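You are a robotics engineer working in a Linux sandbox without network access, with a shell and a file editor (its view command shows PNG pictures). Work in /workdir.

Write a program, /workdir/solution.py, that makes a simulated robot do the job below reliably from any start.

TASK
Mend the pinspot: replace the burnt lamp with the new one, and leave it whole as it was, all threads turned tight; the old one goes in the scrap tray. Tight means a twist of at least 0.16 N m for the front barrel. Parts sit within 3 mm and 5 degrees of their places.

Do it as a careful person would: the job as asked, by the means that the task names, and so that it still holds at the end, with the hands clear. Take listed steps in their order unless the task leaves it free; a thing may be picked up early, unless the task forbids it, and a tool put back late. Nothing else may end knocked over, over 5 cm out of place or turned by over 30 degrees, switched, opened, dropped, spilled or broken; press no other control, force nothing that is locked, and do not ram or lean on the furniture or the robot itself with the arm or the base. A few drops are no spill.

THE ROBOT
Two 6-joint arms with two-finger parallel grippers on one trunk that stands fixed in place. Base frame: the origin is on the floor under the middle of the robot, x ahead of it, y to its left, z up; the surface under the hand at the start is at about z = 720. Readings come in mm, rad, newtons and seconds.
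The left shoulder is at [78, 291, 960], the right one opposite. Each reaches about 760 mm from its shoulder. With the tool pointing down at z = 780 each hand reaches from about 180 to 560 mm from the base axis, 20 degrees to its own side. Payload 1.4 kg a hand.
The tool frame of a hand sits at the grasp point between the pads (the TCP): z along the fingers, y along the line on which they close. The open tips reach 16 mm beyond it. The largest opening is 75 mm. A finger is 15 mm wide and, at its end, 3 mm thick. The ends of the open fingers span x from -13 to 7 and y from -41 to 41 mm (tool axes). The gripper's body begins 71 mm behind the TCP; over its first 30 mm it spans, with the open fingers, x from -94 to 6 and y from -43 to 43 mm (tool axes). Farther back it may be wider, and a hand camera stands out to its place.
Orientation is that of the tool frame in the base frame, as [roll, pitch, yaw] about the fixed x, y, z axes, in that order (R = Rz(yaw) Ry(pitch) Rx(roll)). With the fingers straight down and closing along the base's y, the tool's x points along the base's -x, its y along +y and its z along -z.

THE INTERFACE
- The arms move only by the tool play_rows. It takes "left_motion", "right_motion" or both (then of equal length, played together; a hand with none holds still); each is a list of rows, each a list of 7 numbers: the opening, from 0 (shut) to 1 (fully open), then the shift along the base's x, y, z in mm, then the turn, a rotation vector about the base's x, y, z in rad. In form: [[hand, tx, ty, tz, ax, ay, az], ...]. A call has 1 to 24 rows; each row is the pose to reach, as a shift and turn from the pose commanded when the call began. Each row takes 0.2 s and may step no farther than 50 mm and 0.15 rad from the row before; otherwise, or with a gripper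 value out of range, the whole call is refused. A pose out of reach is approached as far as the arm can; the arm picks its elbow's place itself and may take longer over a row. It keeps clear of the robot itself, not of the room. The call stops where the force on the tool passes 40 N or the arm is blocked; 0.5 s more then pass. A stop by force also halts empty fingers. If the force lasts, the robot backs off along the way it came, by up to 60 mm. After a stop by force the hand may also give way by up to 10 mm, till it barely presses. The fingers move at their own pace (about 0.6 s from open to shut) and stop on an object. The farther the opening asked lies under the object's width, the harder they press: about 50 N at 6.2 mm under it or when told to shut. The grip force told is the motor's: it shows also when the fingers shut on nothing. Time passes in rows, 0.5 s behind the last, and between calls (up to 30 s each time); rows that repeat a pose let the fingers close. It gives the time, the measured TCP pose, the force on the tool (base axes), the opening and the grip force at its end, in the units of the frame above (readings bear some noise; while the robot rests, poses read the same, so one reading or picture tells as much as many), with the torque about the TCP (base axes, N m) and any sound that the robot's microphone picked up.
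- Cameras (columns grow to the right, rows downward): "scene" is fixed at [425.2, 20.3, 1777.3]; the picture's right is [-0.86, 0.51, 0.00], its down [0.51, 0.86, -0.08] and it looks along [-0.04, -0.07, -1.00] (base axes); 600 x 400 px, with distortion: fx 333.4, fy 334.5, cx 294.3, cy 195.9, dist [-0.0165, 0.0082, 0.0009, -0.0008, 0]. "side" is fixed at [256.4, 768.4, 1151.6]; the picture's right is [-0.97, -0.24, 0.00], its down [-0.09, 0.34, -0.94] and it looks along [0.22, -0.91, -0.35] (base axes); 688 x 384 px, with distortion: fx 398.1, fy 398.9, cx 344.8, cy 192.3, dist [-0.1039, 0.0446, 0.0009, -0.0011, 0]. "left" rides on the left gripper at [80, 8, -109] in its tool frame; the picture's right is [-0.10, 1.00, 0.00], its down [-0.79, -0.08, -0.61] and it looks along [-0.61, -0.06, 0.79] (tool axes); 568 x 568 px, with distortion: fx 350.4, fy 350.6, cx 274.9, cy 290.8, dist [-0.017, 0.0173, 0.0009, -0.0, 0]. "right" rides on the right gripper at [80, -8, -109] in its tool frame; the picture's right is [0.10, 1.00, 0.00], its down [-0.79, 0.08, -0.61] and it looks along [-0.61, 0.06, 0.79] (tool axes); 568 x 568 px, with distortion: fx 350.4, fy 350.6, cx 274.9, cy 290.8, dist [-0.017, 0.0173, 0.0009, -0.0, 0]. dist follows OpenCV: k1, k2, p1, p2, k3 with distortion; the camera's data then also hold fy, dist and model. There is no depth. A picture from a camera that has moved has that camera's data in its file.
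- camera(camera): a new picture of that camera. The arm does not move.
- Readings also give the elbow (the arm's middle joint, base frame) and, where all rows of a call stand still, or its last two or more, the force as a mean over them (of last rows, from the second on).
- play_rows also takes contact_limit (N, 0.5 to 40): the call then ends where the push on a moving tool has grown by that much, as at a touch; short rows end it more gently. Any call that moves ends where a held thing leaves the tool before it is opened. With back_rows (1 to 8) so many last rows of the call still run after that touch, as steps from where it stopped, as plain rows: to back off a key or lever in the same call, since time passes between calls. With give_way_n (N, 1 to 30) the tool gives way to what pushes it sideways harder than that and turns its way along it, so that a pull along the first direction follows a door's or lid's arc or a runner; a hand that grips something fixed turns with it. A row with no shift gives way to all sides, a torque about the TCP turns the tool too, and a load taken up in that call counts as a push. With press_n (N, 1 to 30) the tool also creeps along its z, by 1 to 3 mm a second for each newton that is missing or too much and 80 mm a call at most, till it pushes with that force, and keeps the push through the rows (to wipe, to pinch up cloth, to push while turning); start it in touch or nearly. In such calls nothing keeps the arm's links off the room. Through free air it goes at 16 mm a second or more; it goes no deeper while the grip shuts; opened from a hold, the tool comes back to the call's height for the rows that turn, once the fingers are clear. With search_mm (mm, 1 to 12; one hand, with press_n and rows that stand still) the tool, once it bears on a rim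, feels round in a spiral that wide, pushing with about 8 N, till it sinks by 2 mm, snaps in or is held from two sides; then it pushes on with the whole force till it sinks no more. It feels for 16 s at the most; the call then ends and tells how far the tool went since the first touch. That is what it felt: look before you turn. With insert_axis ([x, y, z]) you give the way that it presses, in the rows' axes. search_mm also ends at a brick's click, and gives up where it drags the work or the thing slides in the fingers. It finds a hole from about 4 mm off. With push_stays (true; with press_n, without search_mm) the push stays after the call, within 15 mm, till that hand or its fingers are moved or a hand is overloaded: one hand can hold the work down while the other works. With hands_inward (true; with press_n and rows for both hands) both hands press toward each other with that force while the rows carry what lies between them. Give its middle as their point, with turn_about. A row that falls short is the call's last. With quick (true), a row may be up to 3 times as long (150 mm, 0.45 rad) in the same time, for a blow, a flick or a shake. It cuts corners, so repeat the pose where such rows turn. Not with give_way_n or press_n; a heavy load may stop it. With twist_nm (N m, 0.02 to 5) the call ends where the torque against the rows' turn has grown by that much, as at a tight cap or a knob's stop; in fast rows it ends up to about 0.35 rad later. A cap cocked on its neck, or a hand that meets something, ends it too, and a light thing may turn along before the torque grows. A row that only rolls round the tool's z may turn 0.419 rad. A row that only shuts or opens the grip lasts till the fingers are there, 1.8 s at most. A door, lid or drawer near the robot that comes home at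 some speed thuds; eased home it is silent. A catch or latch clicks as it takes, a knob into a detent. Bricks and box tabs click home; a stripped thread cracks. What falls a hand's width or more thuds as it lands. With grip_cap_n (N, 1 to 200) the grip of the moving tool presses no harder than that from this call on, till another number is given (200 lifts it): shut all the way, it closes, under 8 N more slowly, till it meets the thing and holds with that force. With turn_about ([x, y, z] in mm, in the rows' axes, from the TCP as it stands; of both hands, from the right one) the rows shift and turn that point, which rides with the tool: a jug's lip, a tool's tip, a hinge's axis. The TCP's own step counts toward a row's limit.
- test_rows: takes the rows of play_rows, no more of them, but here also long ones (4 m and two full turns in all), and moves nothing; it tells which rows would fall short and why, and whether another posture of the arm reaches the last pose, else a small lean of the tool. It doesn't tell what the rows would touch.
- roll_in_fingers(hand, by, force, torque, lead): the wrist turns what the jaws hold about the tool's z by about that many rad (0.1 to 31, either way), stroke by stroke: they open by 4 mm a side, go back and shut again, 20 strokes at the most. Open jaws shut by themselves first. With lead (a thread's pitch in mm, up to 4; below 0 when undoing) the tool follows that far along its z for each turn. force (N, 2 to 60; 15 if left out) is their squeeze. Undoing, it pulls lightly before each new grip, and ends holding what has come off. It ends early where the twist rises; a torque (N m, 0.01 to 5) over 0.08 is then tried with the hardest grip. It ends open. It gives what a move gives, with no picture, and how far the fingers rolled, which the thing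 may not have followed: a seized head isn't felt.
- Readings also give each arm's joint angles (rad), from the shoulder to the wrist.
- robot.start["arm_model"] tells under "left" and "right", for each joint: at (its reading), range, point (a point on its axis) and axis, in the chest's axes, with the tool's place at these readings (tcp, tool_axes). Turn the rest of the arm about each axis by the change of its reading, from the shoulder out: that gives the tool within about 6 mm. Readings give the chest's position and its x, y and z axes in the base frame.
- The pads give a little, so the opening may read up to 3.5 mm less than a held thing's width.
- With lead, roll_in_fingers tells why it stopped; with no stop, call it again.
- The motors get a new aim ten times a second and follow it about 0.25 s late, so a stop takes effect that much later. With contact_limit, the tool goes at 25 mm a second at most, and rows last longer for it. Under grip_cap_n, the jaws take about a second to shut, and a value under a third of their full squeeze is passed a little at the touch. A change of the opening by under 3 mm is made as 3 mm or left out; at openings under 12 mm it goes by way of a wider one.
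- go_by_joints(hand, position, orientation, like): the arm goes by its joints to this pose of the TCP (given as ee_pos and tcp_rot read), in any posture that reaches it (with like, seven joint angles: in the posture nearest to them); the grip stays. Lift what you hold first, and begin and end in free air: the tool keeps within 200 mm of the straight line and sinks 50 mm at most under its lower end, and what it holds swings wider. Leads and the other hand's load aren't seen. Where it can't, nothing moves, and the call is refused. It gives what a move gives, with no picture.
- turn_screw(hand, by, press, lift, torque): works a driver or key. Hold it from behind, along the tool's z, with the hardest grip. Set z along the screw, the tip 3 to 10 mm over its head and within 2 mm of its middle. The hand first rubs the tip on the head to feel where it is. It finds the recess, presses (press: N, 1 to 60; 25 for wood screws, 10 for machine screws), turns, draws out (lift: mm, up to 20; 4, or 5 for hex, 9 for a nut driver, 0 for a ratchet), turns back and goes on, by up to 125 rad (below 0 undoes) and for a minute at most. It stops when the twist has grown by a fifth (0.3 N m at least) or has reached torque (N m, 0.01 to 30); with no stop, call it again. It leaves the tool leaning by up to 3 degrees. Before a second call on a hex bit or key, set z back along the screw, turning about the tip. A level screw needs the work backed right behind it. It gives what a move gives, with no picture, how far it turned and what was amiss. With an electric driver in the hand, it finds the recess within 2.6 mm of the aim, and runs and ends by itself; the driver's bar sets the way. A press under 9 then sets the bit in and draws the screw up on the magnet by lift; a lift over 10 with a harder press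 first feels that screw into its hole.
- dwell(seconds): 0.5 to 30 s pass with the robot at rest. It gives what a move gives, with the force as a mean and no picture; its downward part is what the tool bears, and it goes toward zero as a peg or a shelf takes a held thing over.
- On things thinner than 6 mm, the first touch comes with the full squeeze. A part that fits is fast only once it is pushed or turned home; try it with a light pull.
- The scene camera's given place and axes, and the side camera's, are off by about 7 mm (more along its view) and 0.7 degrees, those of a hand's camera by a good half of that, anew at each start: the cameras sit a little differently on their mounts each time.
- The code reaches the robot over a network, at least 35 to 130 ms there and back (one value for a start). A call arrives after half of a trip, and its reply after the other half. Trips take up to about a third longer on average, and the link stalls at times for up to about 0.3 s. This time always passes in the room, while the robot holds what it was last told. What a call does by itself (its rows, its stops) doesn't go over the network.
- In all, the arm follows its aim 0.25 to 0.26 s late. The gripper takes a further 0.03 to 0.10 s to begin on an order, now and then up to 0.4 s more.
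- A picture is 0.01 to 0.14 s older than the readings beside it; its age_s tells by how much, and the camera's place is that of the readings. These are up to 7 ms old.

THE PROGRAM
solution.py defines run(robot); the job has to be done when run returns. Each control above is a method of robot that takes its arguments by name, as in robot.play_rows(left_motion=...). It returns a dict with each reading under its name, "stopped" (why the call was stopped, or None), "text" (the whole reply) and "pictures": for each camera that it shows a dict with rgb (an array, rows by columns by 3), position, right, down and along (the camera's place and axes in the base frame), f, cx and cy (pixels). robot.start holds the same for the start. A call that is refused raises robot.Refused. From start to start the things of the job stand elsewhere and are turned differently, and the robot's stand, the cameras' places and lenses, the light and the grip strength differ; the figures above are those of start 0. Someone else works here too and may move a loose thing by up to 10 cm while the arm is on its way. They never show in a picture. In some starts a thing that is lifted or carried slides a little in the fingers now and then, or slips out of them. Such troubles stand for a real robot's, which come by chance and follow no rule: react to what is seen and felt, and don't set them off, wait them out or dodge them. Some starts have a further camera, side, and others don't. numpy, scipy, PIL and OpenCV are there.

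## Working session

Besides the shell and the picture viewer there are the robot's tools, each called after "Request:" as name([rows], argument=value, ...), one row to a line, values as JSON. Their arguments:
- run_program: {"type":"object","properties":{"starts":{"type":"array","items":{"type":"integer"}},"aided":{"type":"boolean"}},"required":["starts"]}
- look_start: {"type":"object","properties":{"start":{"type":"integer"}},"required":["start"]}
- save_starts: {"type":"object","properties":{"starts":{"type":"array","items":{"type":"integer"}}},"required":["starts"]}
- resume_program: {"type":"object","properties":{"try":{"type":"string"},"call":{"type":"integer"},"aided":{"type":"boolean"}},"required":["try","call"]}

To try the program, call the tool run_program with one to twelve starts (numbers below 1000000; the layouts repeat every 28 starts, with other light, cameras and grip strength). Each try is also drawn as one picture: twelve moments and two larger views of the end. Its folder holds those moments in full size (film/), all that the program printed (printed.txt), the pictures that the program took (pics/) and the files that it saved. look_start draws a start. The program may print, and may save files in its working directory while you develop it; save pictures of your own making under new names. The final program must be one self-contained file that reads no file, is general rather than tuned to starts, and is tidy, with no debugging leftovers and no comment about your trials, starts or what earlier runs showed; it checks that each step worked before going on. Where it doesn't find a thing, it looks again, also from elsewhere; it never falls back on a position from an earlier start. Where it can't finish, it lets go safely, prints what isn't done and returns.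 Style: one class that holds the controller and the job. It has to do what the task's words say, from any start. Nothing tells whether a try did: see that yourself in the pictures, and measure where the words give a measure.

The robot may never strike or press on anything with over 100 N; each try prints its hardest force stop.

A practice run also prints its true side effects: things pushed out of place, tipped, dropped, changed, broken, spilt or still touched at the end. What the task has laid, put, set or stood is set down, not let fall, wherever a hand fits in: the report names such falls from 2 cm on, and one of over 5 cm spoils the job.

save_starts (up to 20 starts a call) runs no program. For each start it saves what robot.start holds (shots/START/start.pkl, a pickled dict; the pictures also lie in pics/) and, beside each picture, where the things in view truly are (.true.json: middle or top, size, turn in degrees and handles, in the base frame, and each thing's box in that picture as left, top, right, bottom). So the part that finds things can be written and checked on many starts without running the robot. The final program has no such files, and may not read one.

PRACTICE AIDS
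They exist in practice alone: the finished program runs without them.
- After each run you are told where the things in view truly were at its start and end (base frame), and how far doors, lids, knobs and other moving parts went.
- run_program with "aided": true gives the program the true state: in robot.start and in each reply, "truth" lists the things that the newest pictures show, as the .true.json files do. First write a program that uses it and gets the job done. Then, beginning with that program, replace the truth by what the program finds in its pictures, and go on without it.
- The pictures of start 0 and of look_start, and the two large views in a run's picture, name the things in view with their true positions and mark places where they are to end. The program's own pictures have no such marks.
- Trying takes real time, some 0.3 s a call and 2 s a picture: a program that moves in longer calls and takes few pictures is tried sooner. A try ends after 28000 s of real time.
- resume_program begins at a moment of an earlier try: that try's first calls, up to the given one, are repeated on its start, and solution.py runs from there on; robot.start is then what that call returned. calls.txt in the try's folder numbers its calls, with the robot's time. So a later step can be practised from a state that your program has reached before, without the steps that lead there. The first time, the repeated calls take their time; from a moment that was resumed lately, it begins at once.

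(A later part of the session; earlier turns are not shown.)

```bash
cd /workdir; grep "unstroke\| pull\|restroke" runs/085_start85/log.txt | sed -n '9,32p' | cut -c1-150; grep -h unstroke runs/085_*/log.txt | grep -c None;  grep -H unstroke runs/085_*/log.txt | grep -v None | cut -c1-140
```

```text
[114 t222 c24]   restroke (array([-0. , -0.2,  0.2]), 0.59, 81)
[117 t230 c24]   unstroke 430 [-3.9 -0.7 -2.1] [  0. -21.  -3.] 54.4 None
[122 t239 c24]   restroke (array([ 0.1, -0.1,  0.1]), 0.6, 79)
[126 t249 c24]   unstroke 300 [-3.   0.1 -1.2] [ -1. -15.  -3.] 54.4 None
[128 t253 c24]   pull 1.2 [ 0.8 -0.1 -5.9] 54.4
[133 t263 c24]   restroke (array([-0.2,  0.7, -0.3]), 0.56, 77)
[136 t271 c24]   unstroke 170 [-3.4 -0.3 -0.3] [  2. -43.   0.] 55.4 None
[138 t275 c24]   pull 1.1 [ 0.1 -0.6 -6. ] 55.4
[143 t285 c25]   restroke (array([ 0.3, -0.9, -0. ]), 0.56, 77)
[148 t302 c25]   unstroke 40 [-3.6 -2.1  0.3] [ 18. -44.  -5.] 55.1 None
[150 t306 c25]   pull 1.0 [ 0.  -0.3 -5.2] 55.1
[155 t316 c25]   restroke (array([-0.4,  0.2,  0.1]), 0.6, 84)
[157 t319 c25]   unstroke -90 [-3.5 -2.9 -1.2] [-13.   0.   0.] 54.1 stopped in row 4 (right hand): the torque grew by the amount asked; the commanded
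[159 t323 c25]   pull 1.3 [ 0.2  2.1 -6.1] 54.1
[163 t327 c25]   restroke (array([0.1, 0.5, 0.6]), 0.56, 77)
[165 t331 c25]   unstroke -220 [-4.7 -5.8 -0.3] [-4.  2.  6.] 54.1 stopped in row 7 (right hand): the torque grew by the amount asked; the commanded p
[167 t335 c25]   pull 1.5 [-1.4 -1.2 -6.3] 54.1
[171 t339 c25]   restroke (array([ 0.1, -0.2, -0.6]), 0.6, 81)
[176 t356 c25]   unstroke -350 [-3.2 -1.4 -1.6] [ 4. -5. -2.] 55.4 None
[178 t360 c26]   pull 6.6 [ 0.   0.6 -2.7] 55.4
[390 t783 c49]   restroke (array([-1.2, -2.5,  0. ]), 0.63, 83)
[399 t802 c49]   restroke (array([-0.1,  0.3,  0.3]), 0.59, 84)
[407 t820 c49]   restroke (array([ 0.1, -0.1,  0.3]), 0.68, 96)
[415 t840 c50]   restroke (array([-0.1, -0.1, -0.5]), 0.56, 80)
75
runs/085_start85/log.txt:[157 t319 c25]   unstroke -90 [-3.5 -2.9 -1.2] [-13.   0.   0.] 54.1 stopped in row 4 (right hand): the torque grew
runs/085_start85/log.txt:[165 t331 c25]   unstroke -220 [-4.7 -5.8 -0.3] [-4.  2.  6.] 54.1 stopped in row 7 (right hand): the torque grew b
```

```bash
cd /workdir; ls; cat build.sh; wc -l src/*.py final.py cand_082.py
```

```text
__pycache__
build.sh
cal0.pkl
cal3.pkl
calib.pkl
cand_082.py
chk.sh
core.py
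dev.py
drops.txt
drv.py
drv2.py
dv.py
e1.py
e2.py
e3.py
e4.py
e5.py
e6.py
e7.py
ed.py
fallback_043.py
fallback_056.py
fallback_061.py
fallback_072.py
final.py
fing.pkl
fit.py
kin.py
mont.py
mount.pkl
pics
prof.py
res.sh
runs
sfm.py
shots
solution.py
src
src_ctx10
src_ctx11
src_ctx3
src_ctx4
src_ctx5
src_ctx6
src_ctx7
src_ctx8
src_ctx9
start0
summ.py
t1.py
t10.py
t11.py
t12.py
t13.py
t14.py
t15.py
t16.py
t17.py
t18.py
t19.py
t2.py
t20.py
t21.py
t22.py
t22b.py
t23.py
t24.py
t25.py
t26.py
t27.py
t28.py
t29.py
t3.py
t30.py
t31.py
t32.py
t33.py
t34.py
t35.py
t36.py
t37.py
t38.py
t4.py
t40.py
t41.py
t42.py
t43.py
t44.py
t45.py
t46.py
t47.py
t48.py
t49.py
t5.py
t50.py
t51.py
t52.py
t53.py
t54.py
t55.py
t56.py
t57.py
t58.py
t59.py
t6.py
t60.py
t61.py
t62.py
t63.py
t64.py
t65.py
t66.py
t67.py
t68.py
t69.py
t7.py
t70.py
t71.py
t72.py
t73.py
t74.py
t75.py
t76.py
t77.py
t78.py
t79.py
t8.py
t80.py
t81.py
t82.py
t83.py
t84.py
t85.py
t86.py
t87.py
t88.py
t89.py
t9.py
tq.py
v
v0.pkl
vis.py
wrap.py
#!/bin/sh
cd /workdir && cat src/[0-9]*.py > core.py && grep -v 'self\.say(' core.py > final.py && python3 -c "import final"
   130 src/1_geometry.py
   195 src/2_vision.py
   282 src/3_models.py
   377 src/5_robot.py
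   796 src/6_job.py
  1756 final.py
  1746 cand_082.py
  5282 total
```

```bash
cd /workdir; cat src/6_job.py
```

```text
    # ------------------------------------------------------------ keeping track of things

    def lost(self):
        return [part for part in self.parts if not (part.pose or part in self.fitted + [self.left.held, self.right.held])]

    def part_lens_from_tube(self):
        self.parts[2:3] = self.tube, self.lens

    def held_pose(self, arm, tool=None):
        p, R = tool or (arm.p, arm.R)
        return p + R @ arm.grasp.p, R @ arm.grasp.R

    def past_load(self, arm, view):
        """The view, less what the held part hides."""
        return masked(view, round_pieces(arm.held.profile, *self.held_pose(arm))) if arm.held else view

    def sight_pinspot(self, arm, view):
        view = self.past_load(arm, view)
        fit = self.fit_pinspot(view, self.pinspot, 6) or self.search_pinspot(view)
        if not fit:
            raise RuntimeError("the pinspot is not where it was")
        self.pinspot = fit

    def sight_seated(self, view, part, doubt=1, height=3):
        """Fit a part that sits on the pinspot; its rise is how far it stands proud of its seat."""
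        p, R = self.seat_of(part)
        model = round_edges(part.profile, 17 if part.profile is LAMP else 0)
        shift = best_shift(view, model, p, R, lattice(R, (2 * doubt, 2 * doubt, 2 * height), (1, 1, 1)))[0]
        fit = fit_pose([(view, model)], p + shift, R, trust([doubt, doubt, height], .5, R), (5, 3, 2, 2), (p, R))
        fit.rise = (fit.p - p) @ R[:, 2]
        return fit

    def side_view(self, arm):
        """The other camera's view past this hand, shifted so that both cameras agree on where the socket is."""
        view = masked(self.look(self.other(arm)), [arm.p + hull @ arm.R.T for hull in fingers(arm.opening) + [PALM]])
        fit = self.fit_pinspot(self.past_load(arm, view), self.pinspot, 6)
        if not fit:
            return None
        self.say('  side', round(fit.score, 2), fit.count, fit.p - self.pinspot.p)
        view.place = view.place + self.pinspot.p - fit.p + (self.pinspot.R - fit.R)[:, 2] * SOCKET_TOP
        return view

    def fit_held(self, part, foot, axes, views, sunk=0):
        """Fit a part in the fingers: it may have slid between the pads and swung about them."""
        (p, R), model, fits = views[0].tool, round_edges(part.profile, sunk), []
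        for swung in (None, 0, 8, -8, 16, -16, 26, -26):
            turn = rotation(R[:, 1] * (swung or 0) * DEG)
            start, along = p + turn @ (foot - p), turn @ axes[:, 2]
            if swung is not None:
                slides = lattice(np.c_[along, R[:, 1], cross(along, R[:, 1])], (32, 0, 12), (1, 1, 1))
                start = start + best_shift(views[0], model, start, turn @ axes, slides)[0]
            fits.append(fit_pose([(view, model) for view in views if view], start, turn @ axes, trust([8, .7, 8], [.8, 8, .8], R)))
        return max(fits, key=lambda fit: fit.score + .05 * (fit is fits[0]))

    def sight_grasp(self, arm, view, side=None, sunk=0):
        """See how the part truly sits in the fingers. Returns whether it is seen."""
        self.check_hold(arm)
        (p, R), (foot, axes) = view.tool, self.held_pose(arm, view.tool)
        fit, tips = self.fit_held(arm.held, foot, axes, (view, side), sunk), p + R[:, 2] * 3 - axes[:, 2] * 12
        if arm.held is self.stack and colour_share(view, self.lens, tips, axes) > .3:  # the lens has come down to the fingertips
            fit = self.fit_held(self.stack, tips - axes[:, 2] * 48.6, axes, [view])
            below = masked(view, coloured_pieces(self.stack, fit.p, fit.R))
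            tube = fit_pose([(below, round_edges(STACK))], fit.p, fit.R, trust(.5, .5), [2])
            self.say('  lens', round(colour_share(view, self.stack, fit.p, fit.R), 2), 'tube', round(tube.score, 2), tube.count)
            if tube.score < .3 or colour_share(view, self.stack, fit.p, fit.R) < .3:
                lens = self.fit_held(self.lens, tips, axes, [view])
                self.part_lens_from_tube()
                arm.held, arm.grasp = self.lens, Record(p=(lens.p - p) @ R, R=R.T @ lens.R)
                raise RuntimeError("the lens tube slipped out from under the lens")
        if fit.score > .35:
            arm.regrip |= abs((fit.p - foot) @ axes[:, 2]) > 16
            arm.grasp = Record(p=(fit.p - p) @ R, R=R.T @ fit.R)
        self.say('  grasp', round(fit.score, 2), arm.grasp.p, arm.grasp.R[:, 2] / DEG, 'SLID' * bool(norm(fit.p - foot) > 9))
        return fit.score > .35

    def sight_loose(self, view, part, guess=None, afresh=False):
        """Find a part on the table: where it is guessed to be, or near there, or anywhere in the view."""
        high, fits = self.heights(part), []
        top = round_pieces(SOCKET, self.pinspot.p, self.pinspot.R) + [round_hull(on.profile, *self.seat_of(on)) for on in self.fitted]
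        known = shadow(view, self.things(part), 4) & (view.colours == DARK) | shadow(view, top, 4)
        view = Record(**{**vars(view), "colours": np.where(known, UNSEEN, view.colours)})
        where = cv2.dilate(np.uint8(self.bare), disc(21)) * (high < (15 if part.strays > 1 else 10))
        if self.tray and part is not self.lamp:
            where |= self.in_tray(CELLS) & (high < 10)
        if guess:
            shift = best_shift(view, round_edges(part.profile), guess.p, guess.R, lattice(np.eye(3), (6, 6, 0), (1, 1, 1)))[0]
            fits = [fit_resting(view, part, p, guess.R, self.pinspot) for p in (guess.p + shift, guess.p)]
            fits = [fit for fit in fits if (fit.merit > 1.05 or fit.edges > .55) and fit.count > 40]
            where = where * (norm(CELLS - guess.p[:2]) < (40 if fits else 140))
        if afresh or all(fit.edges < .5 for fit in fits):
            fits += find_round(view, part, where, self.pinspot)
        fit = max(fits, key=lambda fit: fit.merit, default=None)
        if fit and part is self.barrel and part.strays and abs(fit.R[2, 2]) > .9:
            upright = shows_ledge(view, middle_of(part, fit), fit.R[:, 2] * np.sign(fit.R[2, 2]))
            if upright is None:
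                upright = not guess or guess.R[2, 2] > -.9
            if upright != (fit.R[2, 2] > 0):
                fit.p, fit.R = upended(part, fit.p, fit.R)
        self.say('  loose', part.name, fit and (middle_of(part, fit), fit.R[:, 2], round(fit.score, 2), round(fit.merit, 2)))
        return fit

    def in_tray(self, places):
        return (abs((places[..., :2] - self.tray.p[:2]) @ self.tray.R[:2, :2]) < [68, 48]).all(-1)

    def scrapped(self):
        return bool(self.laid and self.burnt.pose and self.tray and self.in_tray(middle_of(self.burnt, self.burnt.pose)))

    def sight_tray(self, view):
        for guess in find_rectangles(from_above(view, TABLE + 28), RED, (75, 55), 1):
            corners = guess.p + lattice(guess.R, (70, 50, 0), (70, 50, 1)) + UP * 18
            if guess.score > .6 and pick(~view.blind, project(view, corners), False).sum() > 6:
                self.tray = guess
                return True
        return False

    def is_seated(self, arm, part):
        """Has the part fallen back into its place on the pinspot?"""
        view = self.review_pinspot(arm)
        fit = self.sight_seated(view, part)
        self.say('  fell back?', round(fit.score, 2), fit.count, round(fit.rise, 1), round(colour_share(view, part, fit.p, fit.R), 2))
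        return fit.score > (.45 if colour_share(view, part, fit.p, fit.R) > .5 else .6)

    def inspect(self, arm, part, guess, turn=0):
        """Look down on a part from close by. Returns its pose, or None."""
        place = middle_of(part, guess)
        view = self.look_at(arm, place, 240, self.radial(arm, place) + turn * arm.side, (5, 20, 35))
        fit = view and self.sight_loose(view, part, guess, True)
        if fit:
            self.chart(view)
            self.block = find_block(view) or self.block
        return fit

    def search(self, arm, part):
        """Look for a part on the pinspot and all over the table, until two views from different sides agree."""
        part.strays += 1
        if self.entry() < part.seat + part.profile[-1, 1] and self.is_seated(arm, part):
            self.fitted.append(part)
            return
        for view in self.survey(arm, (0, .5, -.5)[(part.strays - 1) // 2 % 3]):
            self.chart(view)
            guess = self.sight_loose(view, part)
            for turn in (0, .7, -.7) if guess else ():
                fit = self.inspect(arm, part, guess, turn)
                if fit and fit.merit > 1.25 - .1 * part.strays and norm(middle_of(part, fit) - middle_of(part, guess)) < 14:
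                    part.pose = fit
                    return
                guess = fit or guess
        if part is self.stack:
            self.part_lens_from_tube()
        else:
            part.arm = self.other(arm)
            raise RuntimeError(f"the {part.name} is nowhere in sight")

    # ------------------------------------------------------------ taking and laying

    def grips(self, arm, part, p, R):
        """Ways to take a part so that it can be held upright, best first: tool axes, height on the part and opening."""
        width, top = 2 * part.profile[:, 0].max(), R[:, 2]
        if top[2] < -.9:
            return []
        if top[2] < .9:
            return [(leaning(heading(top), lean * DEG - part.tilts[1]), part.waist, min(width + room, 75))
                    for room in (18, 11) for lean in (48, 54, 60)]
        pressing = part is self.lamp and part in self.fitted  # a steep hand is the stiffest
        over = self.pinspot.p + UP * (part.waist + (part.seat if pressing else part.lift))
        leans = [lean * DEG for lean in ((10, 16, 22, 28, 34) if pressing else part.leans)
                 if posture(arm, over, leaning(self.radial(arm, over), lean * DEG), margin=.2) is not None]
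        turns = (20, 35, 0, 50, -20) if part is self.burnt else (0, 20, -20, 40, -40, 60, -60)
        return [(leaning(self.radial(arm, p) + turn * DEG, lean), part.waist, min(width + 24, 75)) for lean in leans for turn in turns]

    def rough_grips(self, arm, part, p, R):
        """Ways to take a part only to lay it down better."""
        top = R[:, 2]
        if abs(top[2]) > .9:
            axes = [leaning(self.radial(arm, p) + turn * DEG, lean * DEG)
                    for lean in ((25, 10, 40) if top[2] > 0 else (46, 38, -40, 25, 10)) for turn in FORWARD + SIDEWAYS]
        else:
            axes = [rotation(top * bank * DEG) @ leaning(heading(top) + turn, lean * DEG)
                    for bank in (0, 14, -14, 26, -26, 38, -38) for lean in (0, 15, -15, 30, 42) for turn in (0, np.pi)]
        heights = part.waist, 4.5 if part.profile is LAMP else 10
        return [(tool, height, min(girth(part.profile, height) + room, 75)) for room in (18, 11) for height in heights for tool in axes]

    def plan_grip(self, arm, part, p, R, grips, margin=3, without=None):
        """The first of the grips that is within reach and leaves the hand room."""
        high, floor = self.heights(part, without), np.clip(round_hull(part.profile, p, R)[:, 2].min() - TABLE, -3, 0)
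        for axes, height, opening in grips:
            place = p + R[:, 2] * height - axes @ [-2, 0, part.bite]
            shallow = max(0, floor + 3 - self.room(arm, [(place, axes)], None, opening, loaded=False)) / -axes[2, 2]
            place = place - axes[:, 2] * shallow
            poses = [(place - axes[:, 2] * back, axes) for back in (0, 15, 30, 60)]
            if shallow < max(12 - part.bite, 4) and self.room(arm, poses, high, opening, margin, False) > floor + 1 \
                    and all(posture(arm, *pose, margin=.06) is not None for pose in (poses[0], poses[-1], (place + UP * 30, axes))):
                return Record(p=place, R=axes, before=poses[-1][0], opening=opening, width=girth(part.profile, height))
        return None

    def in_the_way(self, arm, part):
        """The loose part that has to be moved before the hand has room to grip this one, if there is such."""
        p, R = part.pose.p, part.pose.R
        grips = self.grips(arm, part, p, R) + self.rough_grips(arm, part, p, R)
        near = [other for other in self.parts[1:] if other is not part and other.pose and norm(other.pose.p - p) < 180]
        if near and not self.plan_grip(arm, part, p, R, grips, 0):
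            return next((other for other in near if self.plan_grip(arm, part, p, R, grips, 0, other)), None)
        return None

    def close_on(self, arm, part, width):
        self.set_jaws(arm, 0, part.squeeze)
        if not -4.5 < arm.opening - width < 2.5:
            if part in self.fitted:
                self.fitted.remove(part)
            else:
                arm.shunned.append((arm.p, arm.R))
            raise RuntimeError(f"the fingers did not close on the {part.name}")

    def take(self, arm, part):
        """Go to a part on the pinspot or on the table, look at it once more, and grip it."""
        places = []
        for _ in range(6):
            p, R = self.seat_of(part) if part in self.fitted else (part.pose.p, part.pose.R)
            places.append(p)
            grip = self.plan_grip(arm, part, p, R, self.grips(arm, part, p, R))
            if not grip and part is self.tube and R[2, 2] < .9:  # its two ends are alike
                p, R = upended(part, p, R)
                grip = self.plan_grip(arm, part, p, R, self.grips(arm, part, p, R))
            arm.regrip = not grip or R[2, 2] < .9 and part is not self.lamp
            if not grip and part not in self.fitted:
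                rough = self.rough_grips(arm, part, p, R)
                grip = self.plan_grip(arm, part, p, R, rough) or self.plan_grip(arm, part, p, R, rough, 0)
            if not grip:
                part.arm = self.other(arm)
                raise RuntimeError(f"the {arm.name} hand finds no way to grip the {part.name}")
            if len(places) > 1 and norm(grip.before - arm.p) < 25 and norm(turn_of(grip.R @ arm.R.T)) < .25:
                break
            arm.jaws = 1.0
            self.travel(arm, grip.before, grip.R)
            if len(places) > 3 and np.ptp(places[-3:], axis=0).max() < 5:  # it keeps its place, only the choice of grip wavers
                break
            view = self.look(arm)
            if part in self.fitted:
                self.sight_pinspot(arm, view)
            else:
                self.block = find_block(view) or self.block
                part.pose = self.sight_loose(view, part, part.pose)
                if not part.pose:
                    raise RuntimeError(f"the {part.name} is not where it was")
        else:
            raise RuntimeError(f"the {part.name} does not keep its place")
        arm.goal, arm.jaws = arm.q, grip.opening / 75
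        self.move(arm, grip.p - grip.R[:, 2] * 35, grip.R, 12)
        self.settle(arm, grip.p - grip.R[:, 2] * 35, grip.R, 1.5)
        self.move(arm, grip.p, grip.R, 8)
        self.settle(arm, grip.p, grip.R, 1, 2)
        self.say('  at grip', arm.p - grip.p)
< truncated lines 254-499 >
...ce[2] < -10:
            self.relax(arm)
            raise RuntimeError("the burnt lamp does not come out")
        self.withdraw(self.left)

    def plug_in(self, arm):
        """Press the lamp home until it snaps in. If that is not heard, try it with a light pull."""
        self.take(arm, self.lamp)
        for force in np.arange(6, 30, 2.5):
            if self.snapped or not self.push(arm, -force):
                break
            self.say('  plug', force, round(self.foot_height(arm), 1), arm.force, arm.opening, self.snapped)
        if not self.snapped and self.comes_up(arm):
            self.lamp.arm = arm
            self.fitted.pop()
            raise RuntimeError("the new lamp does not snap in")
        self.plugged = True
        self.let_go(arm)

    def lift_off(self, arm):
        """Draw the held part straight up until its foot is seen to clear what stands on the pinspot."""
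        clear = self.entry() + 22
        run = self.azimuths(arm, ((arm.held.seat, 0), (clear + 25, 0))) or [self.radial(arm, self.pinspot.p)]
        start, height = self.azimuth(arm), self.foot_height(arm) + 4
        end = np.clip(start, run[0], run[-1])
        arm.goal = arm.q
        self.sweep(arm, start, end, height, 4)
        for _ in range(3):
            arm.goal = arm.q
            self.move(arm, *self.on_axis(arm, max(clear, self.foot_height(arm)) + 4, end), 8)
            self.sight_grasp(arm, self.look(arm))
            self.say('  lifted', round(self.foot_height(arm) - self.entry(), 1))
            if self.foot_height(arm) > clear - 6:
                return
        raise RuntimeError(f"the {arm.held.name} does not come clear")

    def entry(self):
        """The height of the pinspot as it stands."""
        return max([SOCKET_TOP] + [part.seat + part.profile[-1, 1] for part in self.fitted])

    def line_up(self, arm, doubt):
        """Look how the held part and the pinspot truly stand."""
        view = self.look(arm)
        if arm.held is self.lamp:  # its swing between the pads shows only from the side
            self.sight_pinspot(arm, view)
            seen = self.sight_grasp(arm, view, self.side_view(arm), self.entry() + 2 - self.foot_height(arm))
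        elif arm.held in (self.barrel, self.lens):  # they go by the top of what is there
            seen, below = self.sight_grasp(arm, view), self.stack if arm.held is self.barrel else self.tube
            fit = self.sight_seated(self.past_load(arm, view), below, doubt, doubt / 5)
            self.say('  below', round(fit.score, 2), round(fit.rise, 1))
            if fit.score < .45:
                raise RuntimeError(f"the {below.name} is not where it was")
            self.pinspot.p = fit.p - self.pinspot.R[:, 2] * below.seat
        else:
            seen = self.sight_grasp(arm, view)
            self.sight_pinspot(arm, view)
        if not seen or arm.regrip and self.foot_height(arm) > self.entry() - 4:
            raise RuntimeError(f"the {arm.held.name} no longer sits well in the fingers")
        self.say('  line up', self.held_pose(arm)[0] - self.pinspot.p, 'pin', round(self.pinspot.score, 2), self.pinspot.count, self.pinspot.p, self.pinspot.R[:2, 2] / DEG)

    def off_axis(self, arm, height=0):
        """The way from the pinspot's axis to the held part's foot, or to a point this far up the part."""
        p, R = self.held_pose(arm)
        way, up = p + R[:, 2] * height - self.pinspot.p, self.pinspot.R[:, 2]
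        return way - up * (way @ up)

    def is_down(self, arm):
        return self.foot_height(arm) < arm.held.seat + arm.held.proud and norm(self.off_axis(arm, arm.held.waist / 2)) < 7

    def is_home(self, arm):
        """Is the held part down in its place? The lamp may have snapped in, or swung in the fingers on its way."""
        if arm.held is not self.lamp or self.foot_height(arm) > self.entry() - 4:
            return self.is_down(arm)
        if not self.snapped:
            self.relax(arm)
            self.line_up(arm, 1)
        return self.snapped or self.is_down(arm) or not self.comes_up(arm)

    def lower(self, arm, height, azimuth, aside=0, cant=0, step=6):
        """Lower the held part's foot to this height by steps, keeping it on its line, until it bears on something."""
        aim = (self.held_pose(arm, true_pose(arm, arm.goal))[0] - self.pinspot.p) @ self.pinspot.R[:, 2]
        now, drift, waits = self.foot_height(arm), np.zeros(3), 0
        while now > height:
            waiting = 0 < now - self.entry() < 8 and norm(drift) > 1 and waits < 3
            before, aim, waits = now, aim - (1 if waiting else step), waits + waiting
            self.move(arm, *self.on_axis(arm, aim, azimuth, aside + arm.lead, cant), 4 + step / 4)
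            self.check_hold(arm)
            now = self.foot_height(arm)
            drift = self.off_axis(arm) - aside
            arm.lead = np.clip(arm.lead - .6 * drift, -5, 5)
            self.say('    lower', round(now - self.entry(), 1), 'lag', round(now - aim, 1), 'drift', (drift @ rotation(UP * azimuth))[:2], arm.force)
            if norm(drift) > 6 and now < self.entry() or before - now < 1.5 and (now - aim > 20 or arm.force[2] > 2 and now < self.entry() + 3):
                return False
        return True

    def enter(self, arm):
        """Lower the held part into its place. It starts canted, so that its rim guides it like a chamfer."""
        part, entry = arm.held, self.entry()
        runs = {sense: self.azimuths(arm, ((part.seat - 8, 0), (entry + 32, 0), (entry + 9, sense * part.cant * DEG))) for sense in (1, -1)}
        sense = max(runs, key=lambda sense: min(len(runs[sense]), 8))
        if not runs[sense]:
            raise RuntimeError(f"the {arm.name} arm does not reach the pinspot")
        azimuth, cant = runs[sense][len(runs[sense]) // 2], sense * part.cant * DEG
        self.travel(arm, *self.on_axis(arm, entry + 32, azimuth))
        if part is self.lamp:
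            self.look_at(self.other(arm), self.pinspot.p + UP * 85, 290, azimuth + arm.side * 80 * DEG, (35, 45, 25))
        self.line_up(arm, 5)
        for short, side in ((1, 0), (1.5, 0), (1.2, 1.2), (1.2, -1.2), (.5, 0), (2, 0)):
            arm.goal = arm.q
            self.move(arm, *self.on_axis(arm, entry + 18, azimuth), 8)
            self.line_up(arm, 1)
            across = cross(UP, level(azimuth)) * side
            aside = across - level(azimuth) * sense * short * part.short
            self.settle(arm, *self.on_axis(arm, entry + 15, azimuth, aside, cant), 1.5, 3)
            arm.goal, arm.lead = arm.q, np.zeros(3)
            if not self.lower(arm, entry - part.dip, azimuth, aside, cant, 5) and self.foot_height(arm) > entry - part.dip:
                self.zigzag(arm, level(azimuth) * sense * 4 - self.off_axis(arm))
                self.say('    zigzag', sense, round(self.foot_height(arm) - entry, 1), (self.off_axis(arm) @ rotation(UP * azimuth))[:2])
            if self.foot_height(arm) < entry - 1.5 and norm(self.off_axis(arm) - aside) < 6:
                self.lower(arm, entry - part.dip - 5, azimuth, across, cant / 2)
                if self.lower(arm, part.seat + part.proud + 12, azimuth, step=10):
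                    self.lower(arm, part.seat - 3, azimuth)
                if self.foot_height(arm) > part.seat + part.proud - 2:
                    self.rock(arm)
                    self.lower(arm, part.seat - 3, azimuth, step=4)
                if self.is_home(arm):
                    return
            self.relax(arm)
        raise RuntimeError(f"the {part.name} does not go into its place")

    # ------------------------------------------------------------ the job

    def prepare(self, arm):
        """Calibrate the arm and chart its half of the table."""
        self.calibrate_camera(arm)
        self.calibrate_joints(arm)
        for _, view in zip(range(4), self.survey(arm)):
            self.chart(view)
            self.sight_tray(view)
            self.block = find_block(view) or self.block
        arm.calibrated = True
        self.say(arm.name, 'ready', arm.offsets / DEG, self.pinspot.p)

    def remove(self, arm, part):
        self.take(arm, part)
        if part is self.barrel:
            self.unscrew(arm)
        elif part.profile is LAMP:
            self.unplug(arm)
        self.fitted.pop()
        self.lift_off(arm)

    def fetch(self, arm, part):
        """Take a part up from the table."""
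        self.take(arm, part)
        part.pose = None
        self.move(arm, arm.p + UP * 35, pace=10)
        self.check_hold(arm)

    def review_tray(self, arm):
        """Look where the scrap tray stands now. Returns the view."""
        near = (self.look_at(arm, self.tray.p, distance, self.radial(arm, self.tray.p), (5, 20, 35)) for distance in (300, 380) if self.tray)
        for view in chain(near, self.survey(arm)):
            if view and self.sight_tray(view):
                return view
        raise RuntimeError("the scrap tray is nowhere in sight")

    def scrap(self, arm):
        self.review_tray(arm)
        radial = self.radial(arm, self.tray.p)
        self.set_down(arm, [(self.tray.p + UP * 4 - level(radial + turn * DEG) * back, radial + turn * DEG, tilt)
                            for tilt in (LAMP_LIES, -LAMP_LIES, np.pi, 60 * DEG, 45 * DEG, 0)
                            for back in (0, 12) for turn in (0, 30, -30, 60, -60, 85, -85)])
        self.laid = True
        self.burnt.pose = self.sight_loose(self.review_tray(arm), self.burnt, self.burnt.pose) or self.burnt.pose
        self.say('  scrapped', self.burnt.pose and (self.burnt.pose.p, round(self.burnt.pose.merit, 2)), self.scrapped())

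    def install(self, arm):
        self.snapped = False
        self.enter(arm)
        self.fitted.append(arm.held)
        arm.shunned.clear()
        self.let_go(arm)

    def advance(self):
        """Do the next thing that the state of the work calls for. Returns False when all is done."""
        lost = self.lost()
        if not self.left.calibrated:
            self.prepare(self.use(self.left))
        elif lost and lost[0].arm.calibrated:
            self.search(self.use(lost[0].arm), lost[0])
        elif not self.right.calibrated:
            self.prepare(self.use(self.right))
        elif self.burnt in self.fitted:
            if self.right.held:
                self.park(self.use(self.right))
            else:
                self.remove(self.use(self.right), self.fitted[-1])
        elif not self.scrapped():
            if self.right.held:
                self.scrap(self.use(self.right))
            else:
                self.laid = True  # should it have fallen into the tray, one try at laying it down will do
                self.fetch(self.use(self.right), self.burnt)
        elif self.lamp in self.fitted and not self.plugged:
            self.plug_in(self.use(self.left if self.pinspot.p[1] > 0 else self.right))
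        elif self.barrel not in self.fitted:
            part = self.parts[1 + len(self.fitted)]
            arm = self.use(part.arm)
            if not arm.held:
                self.fetch(arm, self.in_the_way(arm, part) or part)
            elif arm.regrip or arm.held is not part:
                self.park(arm)
            else:
                self.install(arm)
        elif not self.tight:
            self.screw_on(self.use(self.right))
        else:
            self.retire(self.right)
            return False
        return True

    def review_pinspot(self, arm):
        """Look where the pinspot stands now. Returns the view."""
        for turn in (0, .6, -.6, None, 0, .6):
            if turn is None:
                self.pinspot = self.find_pinspot(arm)
                continue
            view = self.look_at(arm, self.pinspot.p + UP * 70, 250 + 40 * bool(arm.held), self.radial(arm, self.pinspot.p) + turn, (25, 40, 10))
            fit = view and (self.fit_pinspot(view, self.pinspot, 12) or self.search_pinspot(view))
            if fit:
                self.pinspot = self.fit_pinspot(view, fit, 6) or fit
                return view
        raise RuntimeError("the pinspot is nowhere in sight")

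    def get_clear(self, arm):
        """After a setback, bring the hand into the clear."""
        self.relax(arm)
        if arm.held and arm.opening > 10:
            arm.regrip = True
            near = norm(self.off_axis(arm)) < 25 and self.foot_height(arm) < self.entry() + 10
            if arm.held in self.fitted or near and (self.is_down(arm) or not self.comes_up(arm)):
                self.fitted += [arm.held] * (arm.held not in self.fitted)
                self.let_go(arm)
            elif near:
                self.lift_off(arm)
            return
        if arm.jaws == 0 and arm.opening > 3:
            self.set_jaws(arm, min(arm.opening + 18, 75))
        arm.held, arm.regrip = None, False
        if self.room(arm, [(arm.p, arm.R)], self.heights()) < 15:
            self.withdraw(arm)

    def recover(self):
        """Get both hands clear, and see how the pinspot stands."""
        for arm in (self.left, self.right):
            if not arm.retired:
                self.get_clear(arm)
        if self.working.calibrated and not self.lost():
            self.review_pinspot(self.use(self.working))

    def give_up(self):
        """Set down what is held, take the hands away, and tell what is left to do."""
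        for arm in (self.working, self.left, self.right):
            for step in (self.get_clear, self.park, self.get_clear, self.retire):
                try:
                    if arm.held or step != self.park:
                        step(arm)
                except Exception as trouble:
                    print(f"Setback: {trouble}.")
        tasks = {"taking the burnt lamp out": self.burnt not in self.fitted, "scrapping it": self.scrapped(),
                 "plugging the new lamp in": self.plugged, "putting tube and lens back": self.plugged and self.parts[-2] in self.fitted,
                 "screwing the front barrel on tight": self.tight}
        print("Not done: " + ", ".join(task for task, done in tasks.items() if not done) + ".")

    def run(self):
        setbacks, upset = [], False
        for _ in range(100):
            try:
                if upset:
                    self.recover()
                upset = False
                if not self.advance():
                    print("The pinspot is mended.")
                    return
            except Exception as trouble:
                self.say('Traceback' * (type(trouble) is not RuntimeError) and __import__('traceback').format_exc())
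                print(f"Setback: {trouble}.")
                setbacks, upset = setbacks + [(str(trouble), len(self.working.shunned))], True
                if setbacks[-1] in setbacks[-2:-1]:  # the shunned poses may be what blocks the way
                    self.working.shunned.clear()
                if len(setbacks) > 15:
                    break
        self.give_up()


def run(robot):
    PinspotRepair(robot).run()
```

```bash
cd /workdir; ./build.sh; cp final.py solution.py; cp final.py cand_086.py; rm -rf src_ctx12; cp -r src src_ctx12; grep -n "say\b\|open(\|truth\|pickle\|traceback" solution.py
```

```text
(no output)
```

```bash
cd /workdir; sed -n 250,502p src/6_job.py
```

```text
        self.settle(arm, grip.p - grip.R[:, 2] * 35, grip.R, 1.5)
        self.move(arm, grip.p, grip.R, 8)
        self.settle(arm, grip.p, grip.R, 1, 2)
        self.say('  at grip', arm.p - grip.p)
        if part not in self.fitted:
            self.check_arrival(arm, grip.p, grip.R, 10)
        self.close_on(arm, part, grip.width)
        axes = arm.R.T @ R
        axes = swing(axes[:, 2], unit(axes[:, 2] * [1, 0, 1])) @ axes
        arm.held, arm.grasp = part, Record(p=(p - arm.p) @ arm.R * [1, 0, 1], R=axes)

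    def upright_lean(self, arm):
        """The lean of the tool at which the held part stands upright."""
        return np.arctan2(-arm.grasp.R[0, 2], -arm.grasp.R[2, 2])

    def holding(self, arm, p, azimuth, tilt=0, up=UP):
        """The tool's pose that has the held part's foot at p and its top tilted toward the azimuth."""
        R = leaning(azimuth, self.upright_lean(arm) - tilt)
        R = swing(R @ arm.grasp.R[:, 2], up * np.cos(tilt) + level(azimuth) * np.sin(tilt)) @ R
        return p - R @ arm.grasp.p, R

    def let_go(self, arm):
        """Open the fingers and draw them back."""
        self.relax(arm)
        self.set_jaws(arm, min(arm.opening + 18, 75))
        arm.held, arm.goal, arm.regrip = None, arm.q, False
        self.move(arm, arm.p - arm.R[:, 2] * 35 + UP * 25, pace=12)

    def free_spots(self, arm):
        """Places on the arm's side of the pinspot with bare table round them, best first."""
        free = self.bare & (self.heights() == 0) & (CELLS[..., 0] > 235)
        room = cv2.distanceTransform(free.astype(np.uint8), cv2.DIST_L2, 5) * CELL
        aside, ahead = (CELLS[..., 1] - self.pinspot.p[1]) * arm.side, norm(CELLS - arm.base[:2])
        merit = np.minimum(room, 85) - .1 * norm(CELLS - self.pinspot.p[:2]) - .15 * abs(ahead - 400) + .3 * np.minimum(aside - 60, 0)
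        return [np.r_[CELLS[i], TABLE] for i in peaks(np.where(room > 42, merit, -999), -999, 12, 40)]

    def set_down(self, arm, places):
        """Set the held part down at the first of these places, azimuths and tilts that the hand can get to."""
        part, high = arm.held, self.heights(arm.held)

        def pose(place, azimuth, tilt, height):
            p, R = self.holding(arm, resting_pose(part, place, azimuth, tilt)[0], azimuth, tilt)
            if part is self.lens:  # the fingertips may reach past it
                height += np.clip(4 - self.room(arm, [(p, R)], None, loaded=False), 0, 17)
            return p + UP * height, R

        arm.goal = arm.q
        for target in places:
            p, R = pose(*target, 0)
            if posture(arm, p, R, margin=.08) is not None and self.room(arm, [(p, R)], high, arm.opening + 18, 9, False) > 2 \
                    and posture(arm, p - R[:, 2] * 35 + UP * 25, R, margin=0) is not None and self.route(arm, *pose(*target, 40), high):
                break
        else:
            raise RuntimeError(f"there is no place to set the {part.name} down")
        self.travel(arm, *pose(*target, 40))
        self.sight_grasp(arm, self.look(arm))
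        self.move(arm, *pose(*target, 8), 10)
        arm.goal = arm.q
        self.move(arm, *pose(*target, -6), 4)
        self.check_hold(arm)
        self.say('  at spot', arm.p - pose(*target, 0)[0])
        self.check_arrival(arm, *pose(*target, 0), 16)
        p, R = resting_pose(part, *target)
        part.pose = Record(p=np.r_[self.held_pose(arm)[0][:2], p[2]], R=R)
        self.let_go(arm)
        part.pose = self.sight_loose(self.look(arm), part, part.pose)

    def check_hold(self, arm):
        if arm.opening < 10:
            raise RuntimeError(f"the {arm.held.name} slipped out of the fingers")

    def park(self, arm):
        """Set the held part down in the open, as near to upright as the grip allows and turned so that it is good to take.
        One that is upside down is leant over until it sinks onto its side."""
        part, spots, lying = arm.held, self.free_spots(arm), arm.held.tilts[1]
        leant = (lying, 100 * DEG) if part is self.lens else (lying, 105 * DEG, 120 * DEG)
        tilts = [(0, 0)] * (part.profile is not LAMP) + [(side * tilt, side * lying) for tilt in leant for side in (1, -1)] + [(np.pi, np.pi)]

        def places():
            for (tilt, rest), choosy in product(tilts, (True, False)):
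                if abs(wrap(self.upright_lean(arm) - tilt - 5 * DEG)) < 58 * DEG:
                    for spot, turn in product(spots, SIDEWAYS * bool(tilt) + FORWARD):
                        azimuth = self.radial(arm, spot) + turn * DEG
                        pose = resting_pose(part, spot, azimuth, rest)
                        grips = self.grips(arm, part, *pose)[:1 if tilt else None] or self.rough_grips(arm, part, *pose)[:10]
                        if not choosy or self.plan_grip(arm, part, *pose, grips):
                            yield spot, azimuth, tilt

        self.set_down(arm, places())
        if part is self.barrel and part.strays and part.pose:  # it may have come to stand on its head
            part.pose = self.inspect(arm, part, part.pose)

    # ------------------------------------------------------------ work on the pinspot

    def foot_height(self, arm):
        return (self.held_pose(arm)[0] - self.pinspot.p) @ self.pinspot.R[:, 2]

    def on_axis(self, arm, height, azimuth, aside=0, tilt=0):
        up = self.pinspot.R[:, 2]
        return self.holding(arm, self.pinspot.p + aside + up * height, azimuth, tilt, up)

    def azimuths(self, arm, stations):
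        """The run of azimuths, about the arm's own, over which it can hold the part on the pinspot's axis
        at all of these heights and cants. It keeps as far within the arm's reach as a wide run allows."""
        radial = self.radial(arm, self.pinspot.p)
        for margin in (.35, .2, .1):
            run = []
            for azimuth in radial + np.arange(-65, 66, 5) * DEG:
                poses = [self.on_axis(arm, height, azimuth, 0, cant) for height, cant in stations]
                if all(posture(arm, *pose, margin=margin) is not None for pose in poses):
                    run.append(azimuth)
                elif run and azimuth > radial:
                    break
                else:
                    run = []
            if len(run) > 10:
                break
        return run

    def azimuth(self, arm):
        radial = self.radial(arm, arm.p)
        return radial + wrap(heading(cross(arm.R[:, 1], UP)) - radial)

    def sweep(self, arm, start, end, height, rise=0, **options):
        """Swing the hand round the pinspot's axis."""
        way = [arm.goal]
        for share in np.linspace(0, 1, 2 + int(abs(end - start) / .1)):
            way.append(nearest(arm, *self.on_axis(arm, height + share * rise, start + share * (end - start)), way[-1]))
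        self.follow(arm, way, **options)

    def grip_again(self, arm, start):
        """Open the fingers, swing back to the start of a stroke and grip the barrel again."""
        self.relax(arm)
        self.set_jaws(arm, 75)
        arm.held, arm.goal = None, arm.q
        self.sweep(arm, self.azimuth(arm), start, self.barrel.seat + 2)
        fit = self.fit_pinspot(self.look(arm), self.pinspot, 4, least=.45)
        self.say('  restroke', fit and (fit.p - self.pinspot.p, round(fit.score, 2), fit.count))
        if not fit:
            raise RuntimeError("the pinspot is not where it was")
        self.pinspot = fit
        p, R = self.on_axis(arm, self.barrel.seat + 2, start)
        self.settle(arm, p, R, 1.2, 1)
        self.check_arrival(arm, p, R, 12)
        self.close_on(arm, self.barrel, 2 * BARREL[2, 0])
        arm.held = self.barrel

    def comes_up(self, arm):
        """Pull lightly. Does the held part follow?"""
        before = self.foot_height(arm)
        self.relax(arm)
        self.push(arm, 6.5)
        self.say('  pull', round(self.foot_height(arm) - before, 1), arm.force, arm.opening)
        return self.foot_height(arm) > before + 4

    def strokes(self, arm):
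        """The azimuths between which the hand can turn the barrel."""
        run = self.azimuths(arm, ((self.barrel.seat - 4, 0), (self.barrel.seat + 20, 0)))
        if len(run) < 9:
            raise RuntimeError(f"the {arm.name} arm does not reach round the pinspot")
        return run[0], run[-1]

    def unscrew(self, arm):
        """Turn the barrel back, and from the last turn of its thread on try after each stroke whether it is free.
        Off its thread it may jam and take the pinspot along, so the last strokes are slow and end where they bind."""
        start, end = self.strokes(arm)
        while self.wound > 2 * np.pi or not self.comes_up(arm):
            if self.wound < -THREAD:
                self.wound = 0.0
                raise RuntimeError("the front barrel does not come off")
            self.grip_again(arm, start)
            self.wound -= end - start
            care = dict(pace=6, twist_nm=.2) if self.wound < 45 * DEG else {}
            self.sweep(arm, start, end, self.foot_height(arm) + 2, 2, **care)
            self.say('  unstroke', round(self.wound / DEG), arm.force, arm.torque * 100, arm.opening, self.reply['stopped'])
        self.wound = 0.0

    def tighten(self, arm, end):
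        """Twist the barrel on by degrees, up to this azimuth. The joints' friction shows in the torque,
        so it has to hold against three times the twist that counts as tight."""
        self.set_jaws(arm, 0, 40)
        azimuth, height = self.azimuth(arm), self.foot_height(arm) - 2
        while azimuth > end:
            step = (1.5 if arm.torque[2] > TIGHT else 4) * DEG
            self.sweep(arm, azimuth, azimuth - step, height, hold=3)
            self.check_hold(arm)
            azimuth, self.wound = azimuth - step, self.wound + step
            self.say('  tighten', round(self.wound / DEG), arm.torque * 100, arm.opening)
            if arm.torque[2] > 3 * TIGHT:
                return True
        return False

    def screw_on(self, arm):
        """Turn the barrel home: swiftly while its thread runs free, by degrees near the end and where it binds."""
        self.take(arm, self.barrel)
        end, start = self.strokes(arm)
        for _ in np.arange(0, 2 * THREAD, start - end):
            self.grip_again(arm, start)
            swift = min(start - end, THREAD - 40 * DEG - self.wound)
            if swift > 0:
                self.sweep(arm, start, start - swift, self.foot_height(arm) - 3, -3, twist_nm=.25)
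                self.wound += start - self.azimuth(arm)
                self.say('  stroke', arm.force, arm.torque * 100, arm.opening, self.reply['stopped'])
            if (swift < start - end or self.reply["stopped"]) and self.tighten(arm, end):
                self.let_go(arm)
                self.tight = self.wound > THREAD - np.pi
                if not self.tight:  # it binds before the end of its thread, so it has to be set on anew
                    self.remove(arm, self.barrel)
                return
        raise RuntimeError("the front barrel does not come tight")

    def hold_down(self, arm, other):
        """Press on the pinspot's plate with shut fingers. The hand lies on its side, to leave the other one room."""
        high, beside = self.heights(), other.p + hand_points(other.opening) @ other.R.T
        for tip, lean, turn in product(([-32, 34, 13], [-38, 42, 13]), (45, 38, 52, 32), (-60, -50, -70, -40, -80)):
            R = self.pinspot.R @ leaning(turn * DEG, lean * DEG) @ rotation(UP * np.pi / 2)
            p = self.pinspot.p + self.pinspot.R @ tip - R @ [-1.5, 0, 16]
            before = p - R[:, 2] * 60 + UP * 25
            if posture(arm, p, R, margin=.1) is not None and self.room(arm, [(p + UP * 4, R)], high, 0, 3) > 0 \
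                    and norm(beside[:, None] - p - hand_points(0) @ R.T).min() > 22 and self.route(arm, before, R, high):
                break
        else:
            raise RuntimeError(f"the {arm.name} hand finds no room to hold the pinspot down")
        arm.jaws = 0
        self.travel(arm, before, R)
        self.move(arm, p + UP * 8, R, 10)
        self.settle(arm, p + UP * 8, R, 1.5, 2)
        self.move(arm, p - UP * 3, R, 5)
        for force in (3, 6, 9, 11):
            self.push(arm, -force)
        self.say('  hold', tip, turn, lean, arm.p - p, arm.force)
        if arm.force[2] < 6 or abs(arm.p[2] - p[2]) > 10:
            arm.shunned.append((p, R))
            raise RuntimeError(f"the {arm.name} hand does not bear on the pinspot's plate")

    def withdraw(self, arm):
        """Ease off, and draw the hand back from what it was at."""
        self.relax(arm)
        self.move(arm, arm.p - arm.R[:, 2] * 45 + UP * 25, pace=12)

    def unplug(self, arm):
        """Pull the lamp out of its socket while the other hand holds the pinspot down."""
        self.hold_down(self.left, arm)
        before = self.foot_height(arm)
        for force in np.arange(4, 30, 2.5):
            if self.foot_height(arm) > before + 8 or not self.push(arm, force):
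                break
            self.say('  unplug', force, round(self.foot_height(arm) - before, 1), arm.force, arm.opening)
            self.check_hold(arm)
        if self.foot_height(arm) < before + 8 or arm.force[2] < -10:
            self.relax(arm)
            raise RuntimeError("the burnt lamp does not come out")
        self.withdraw(self.left)
```

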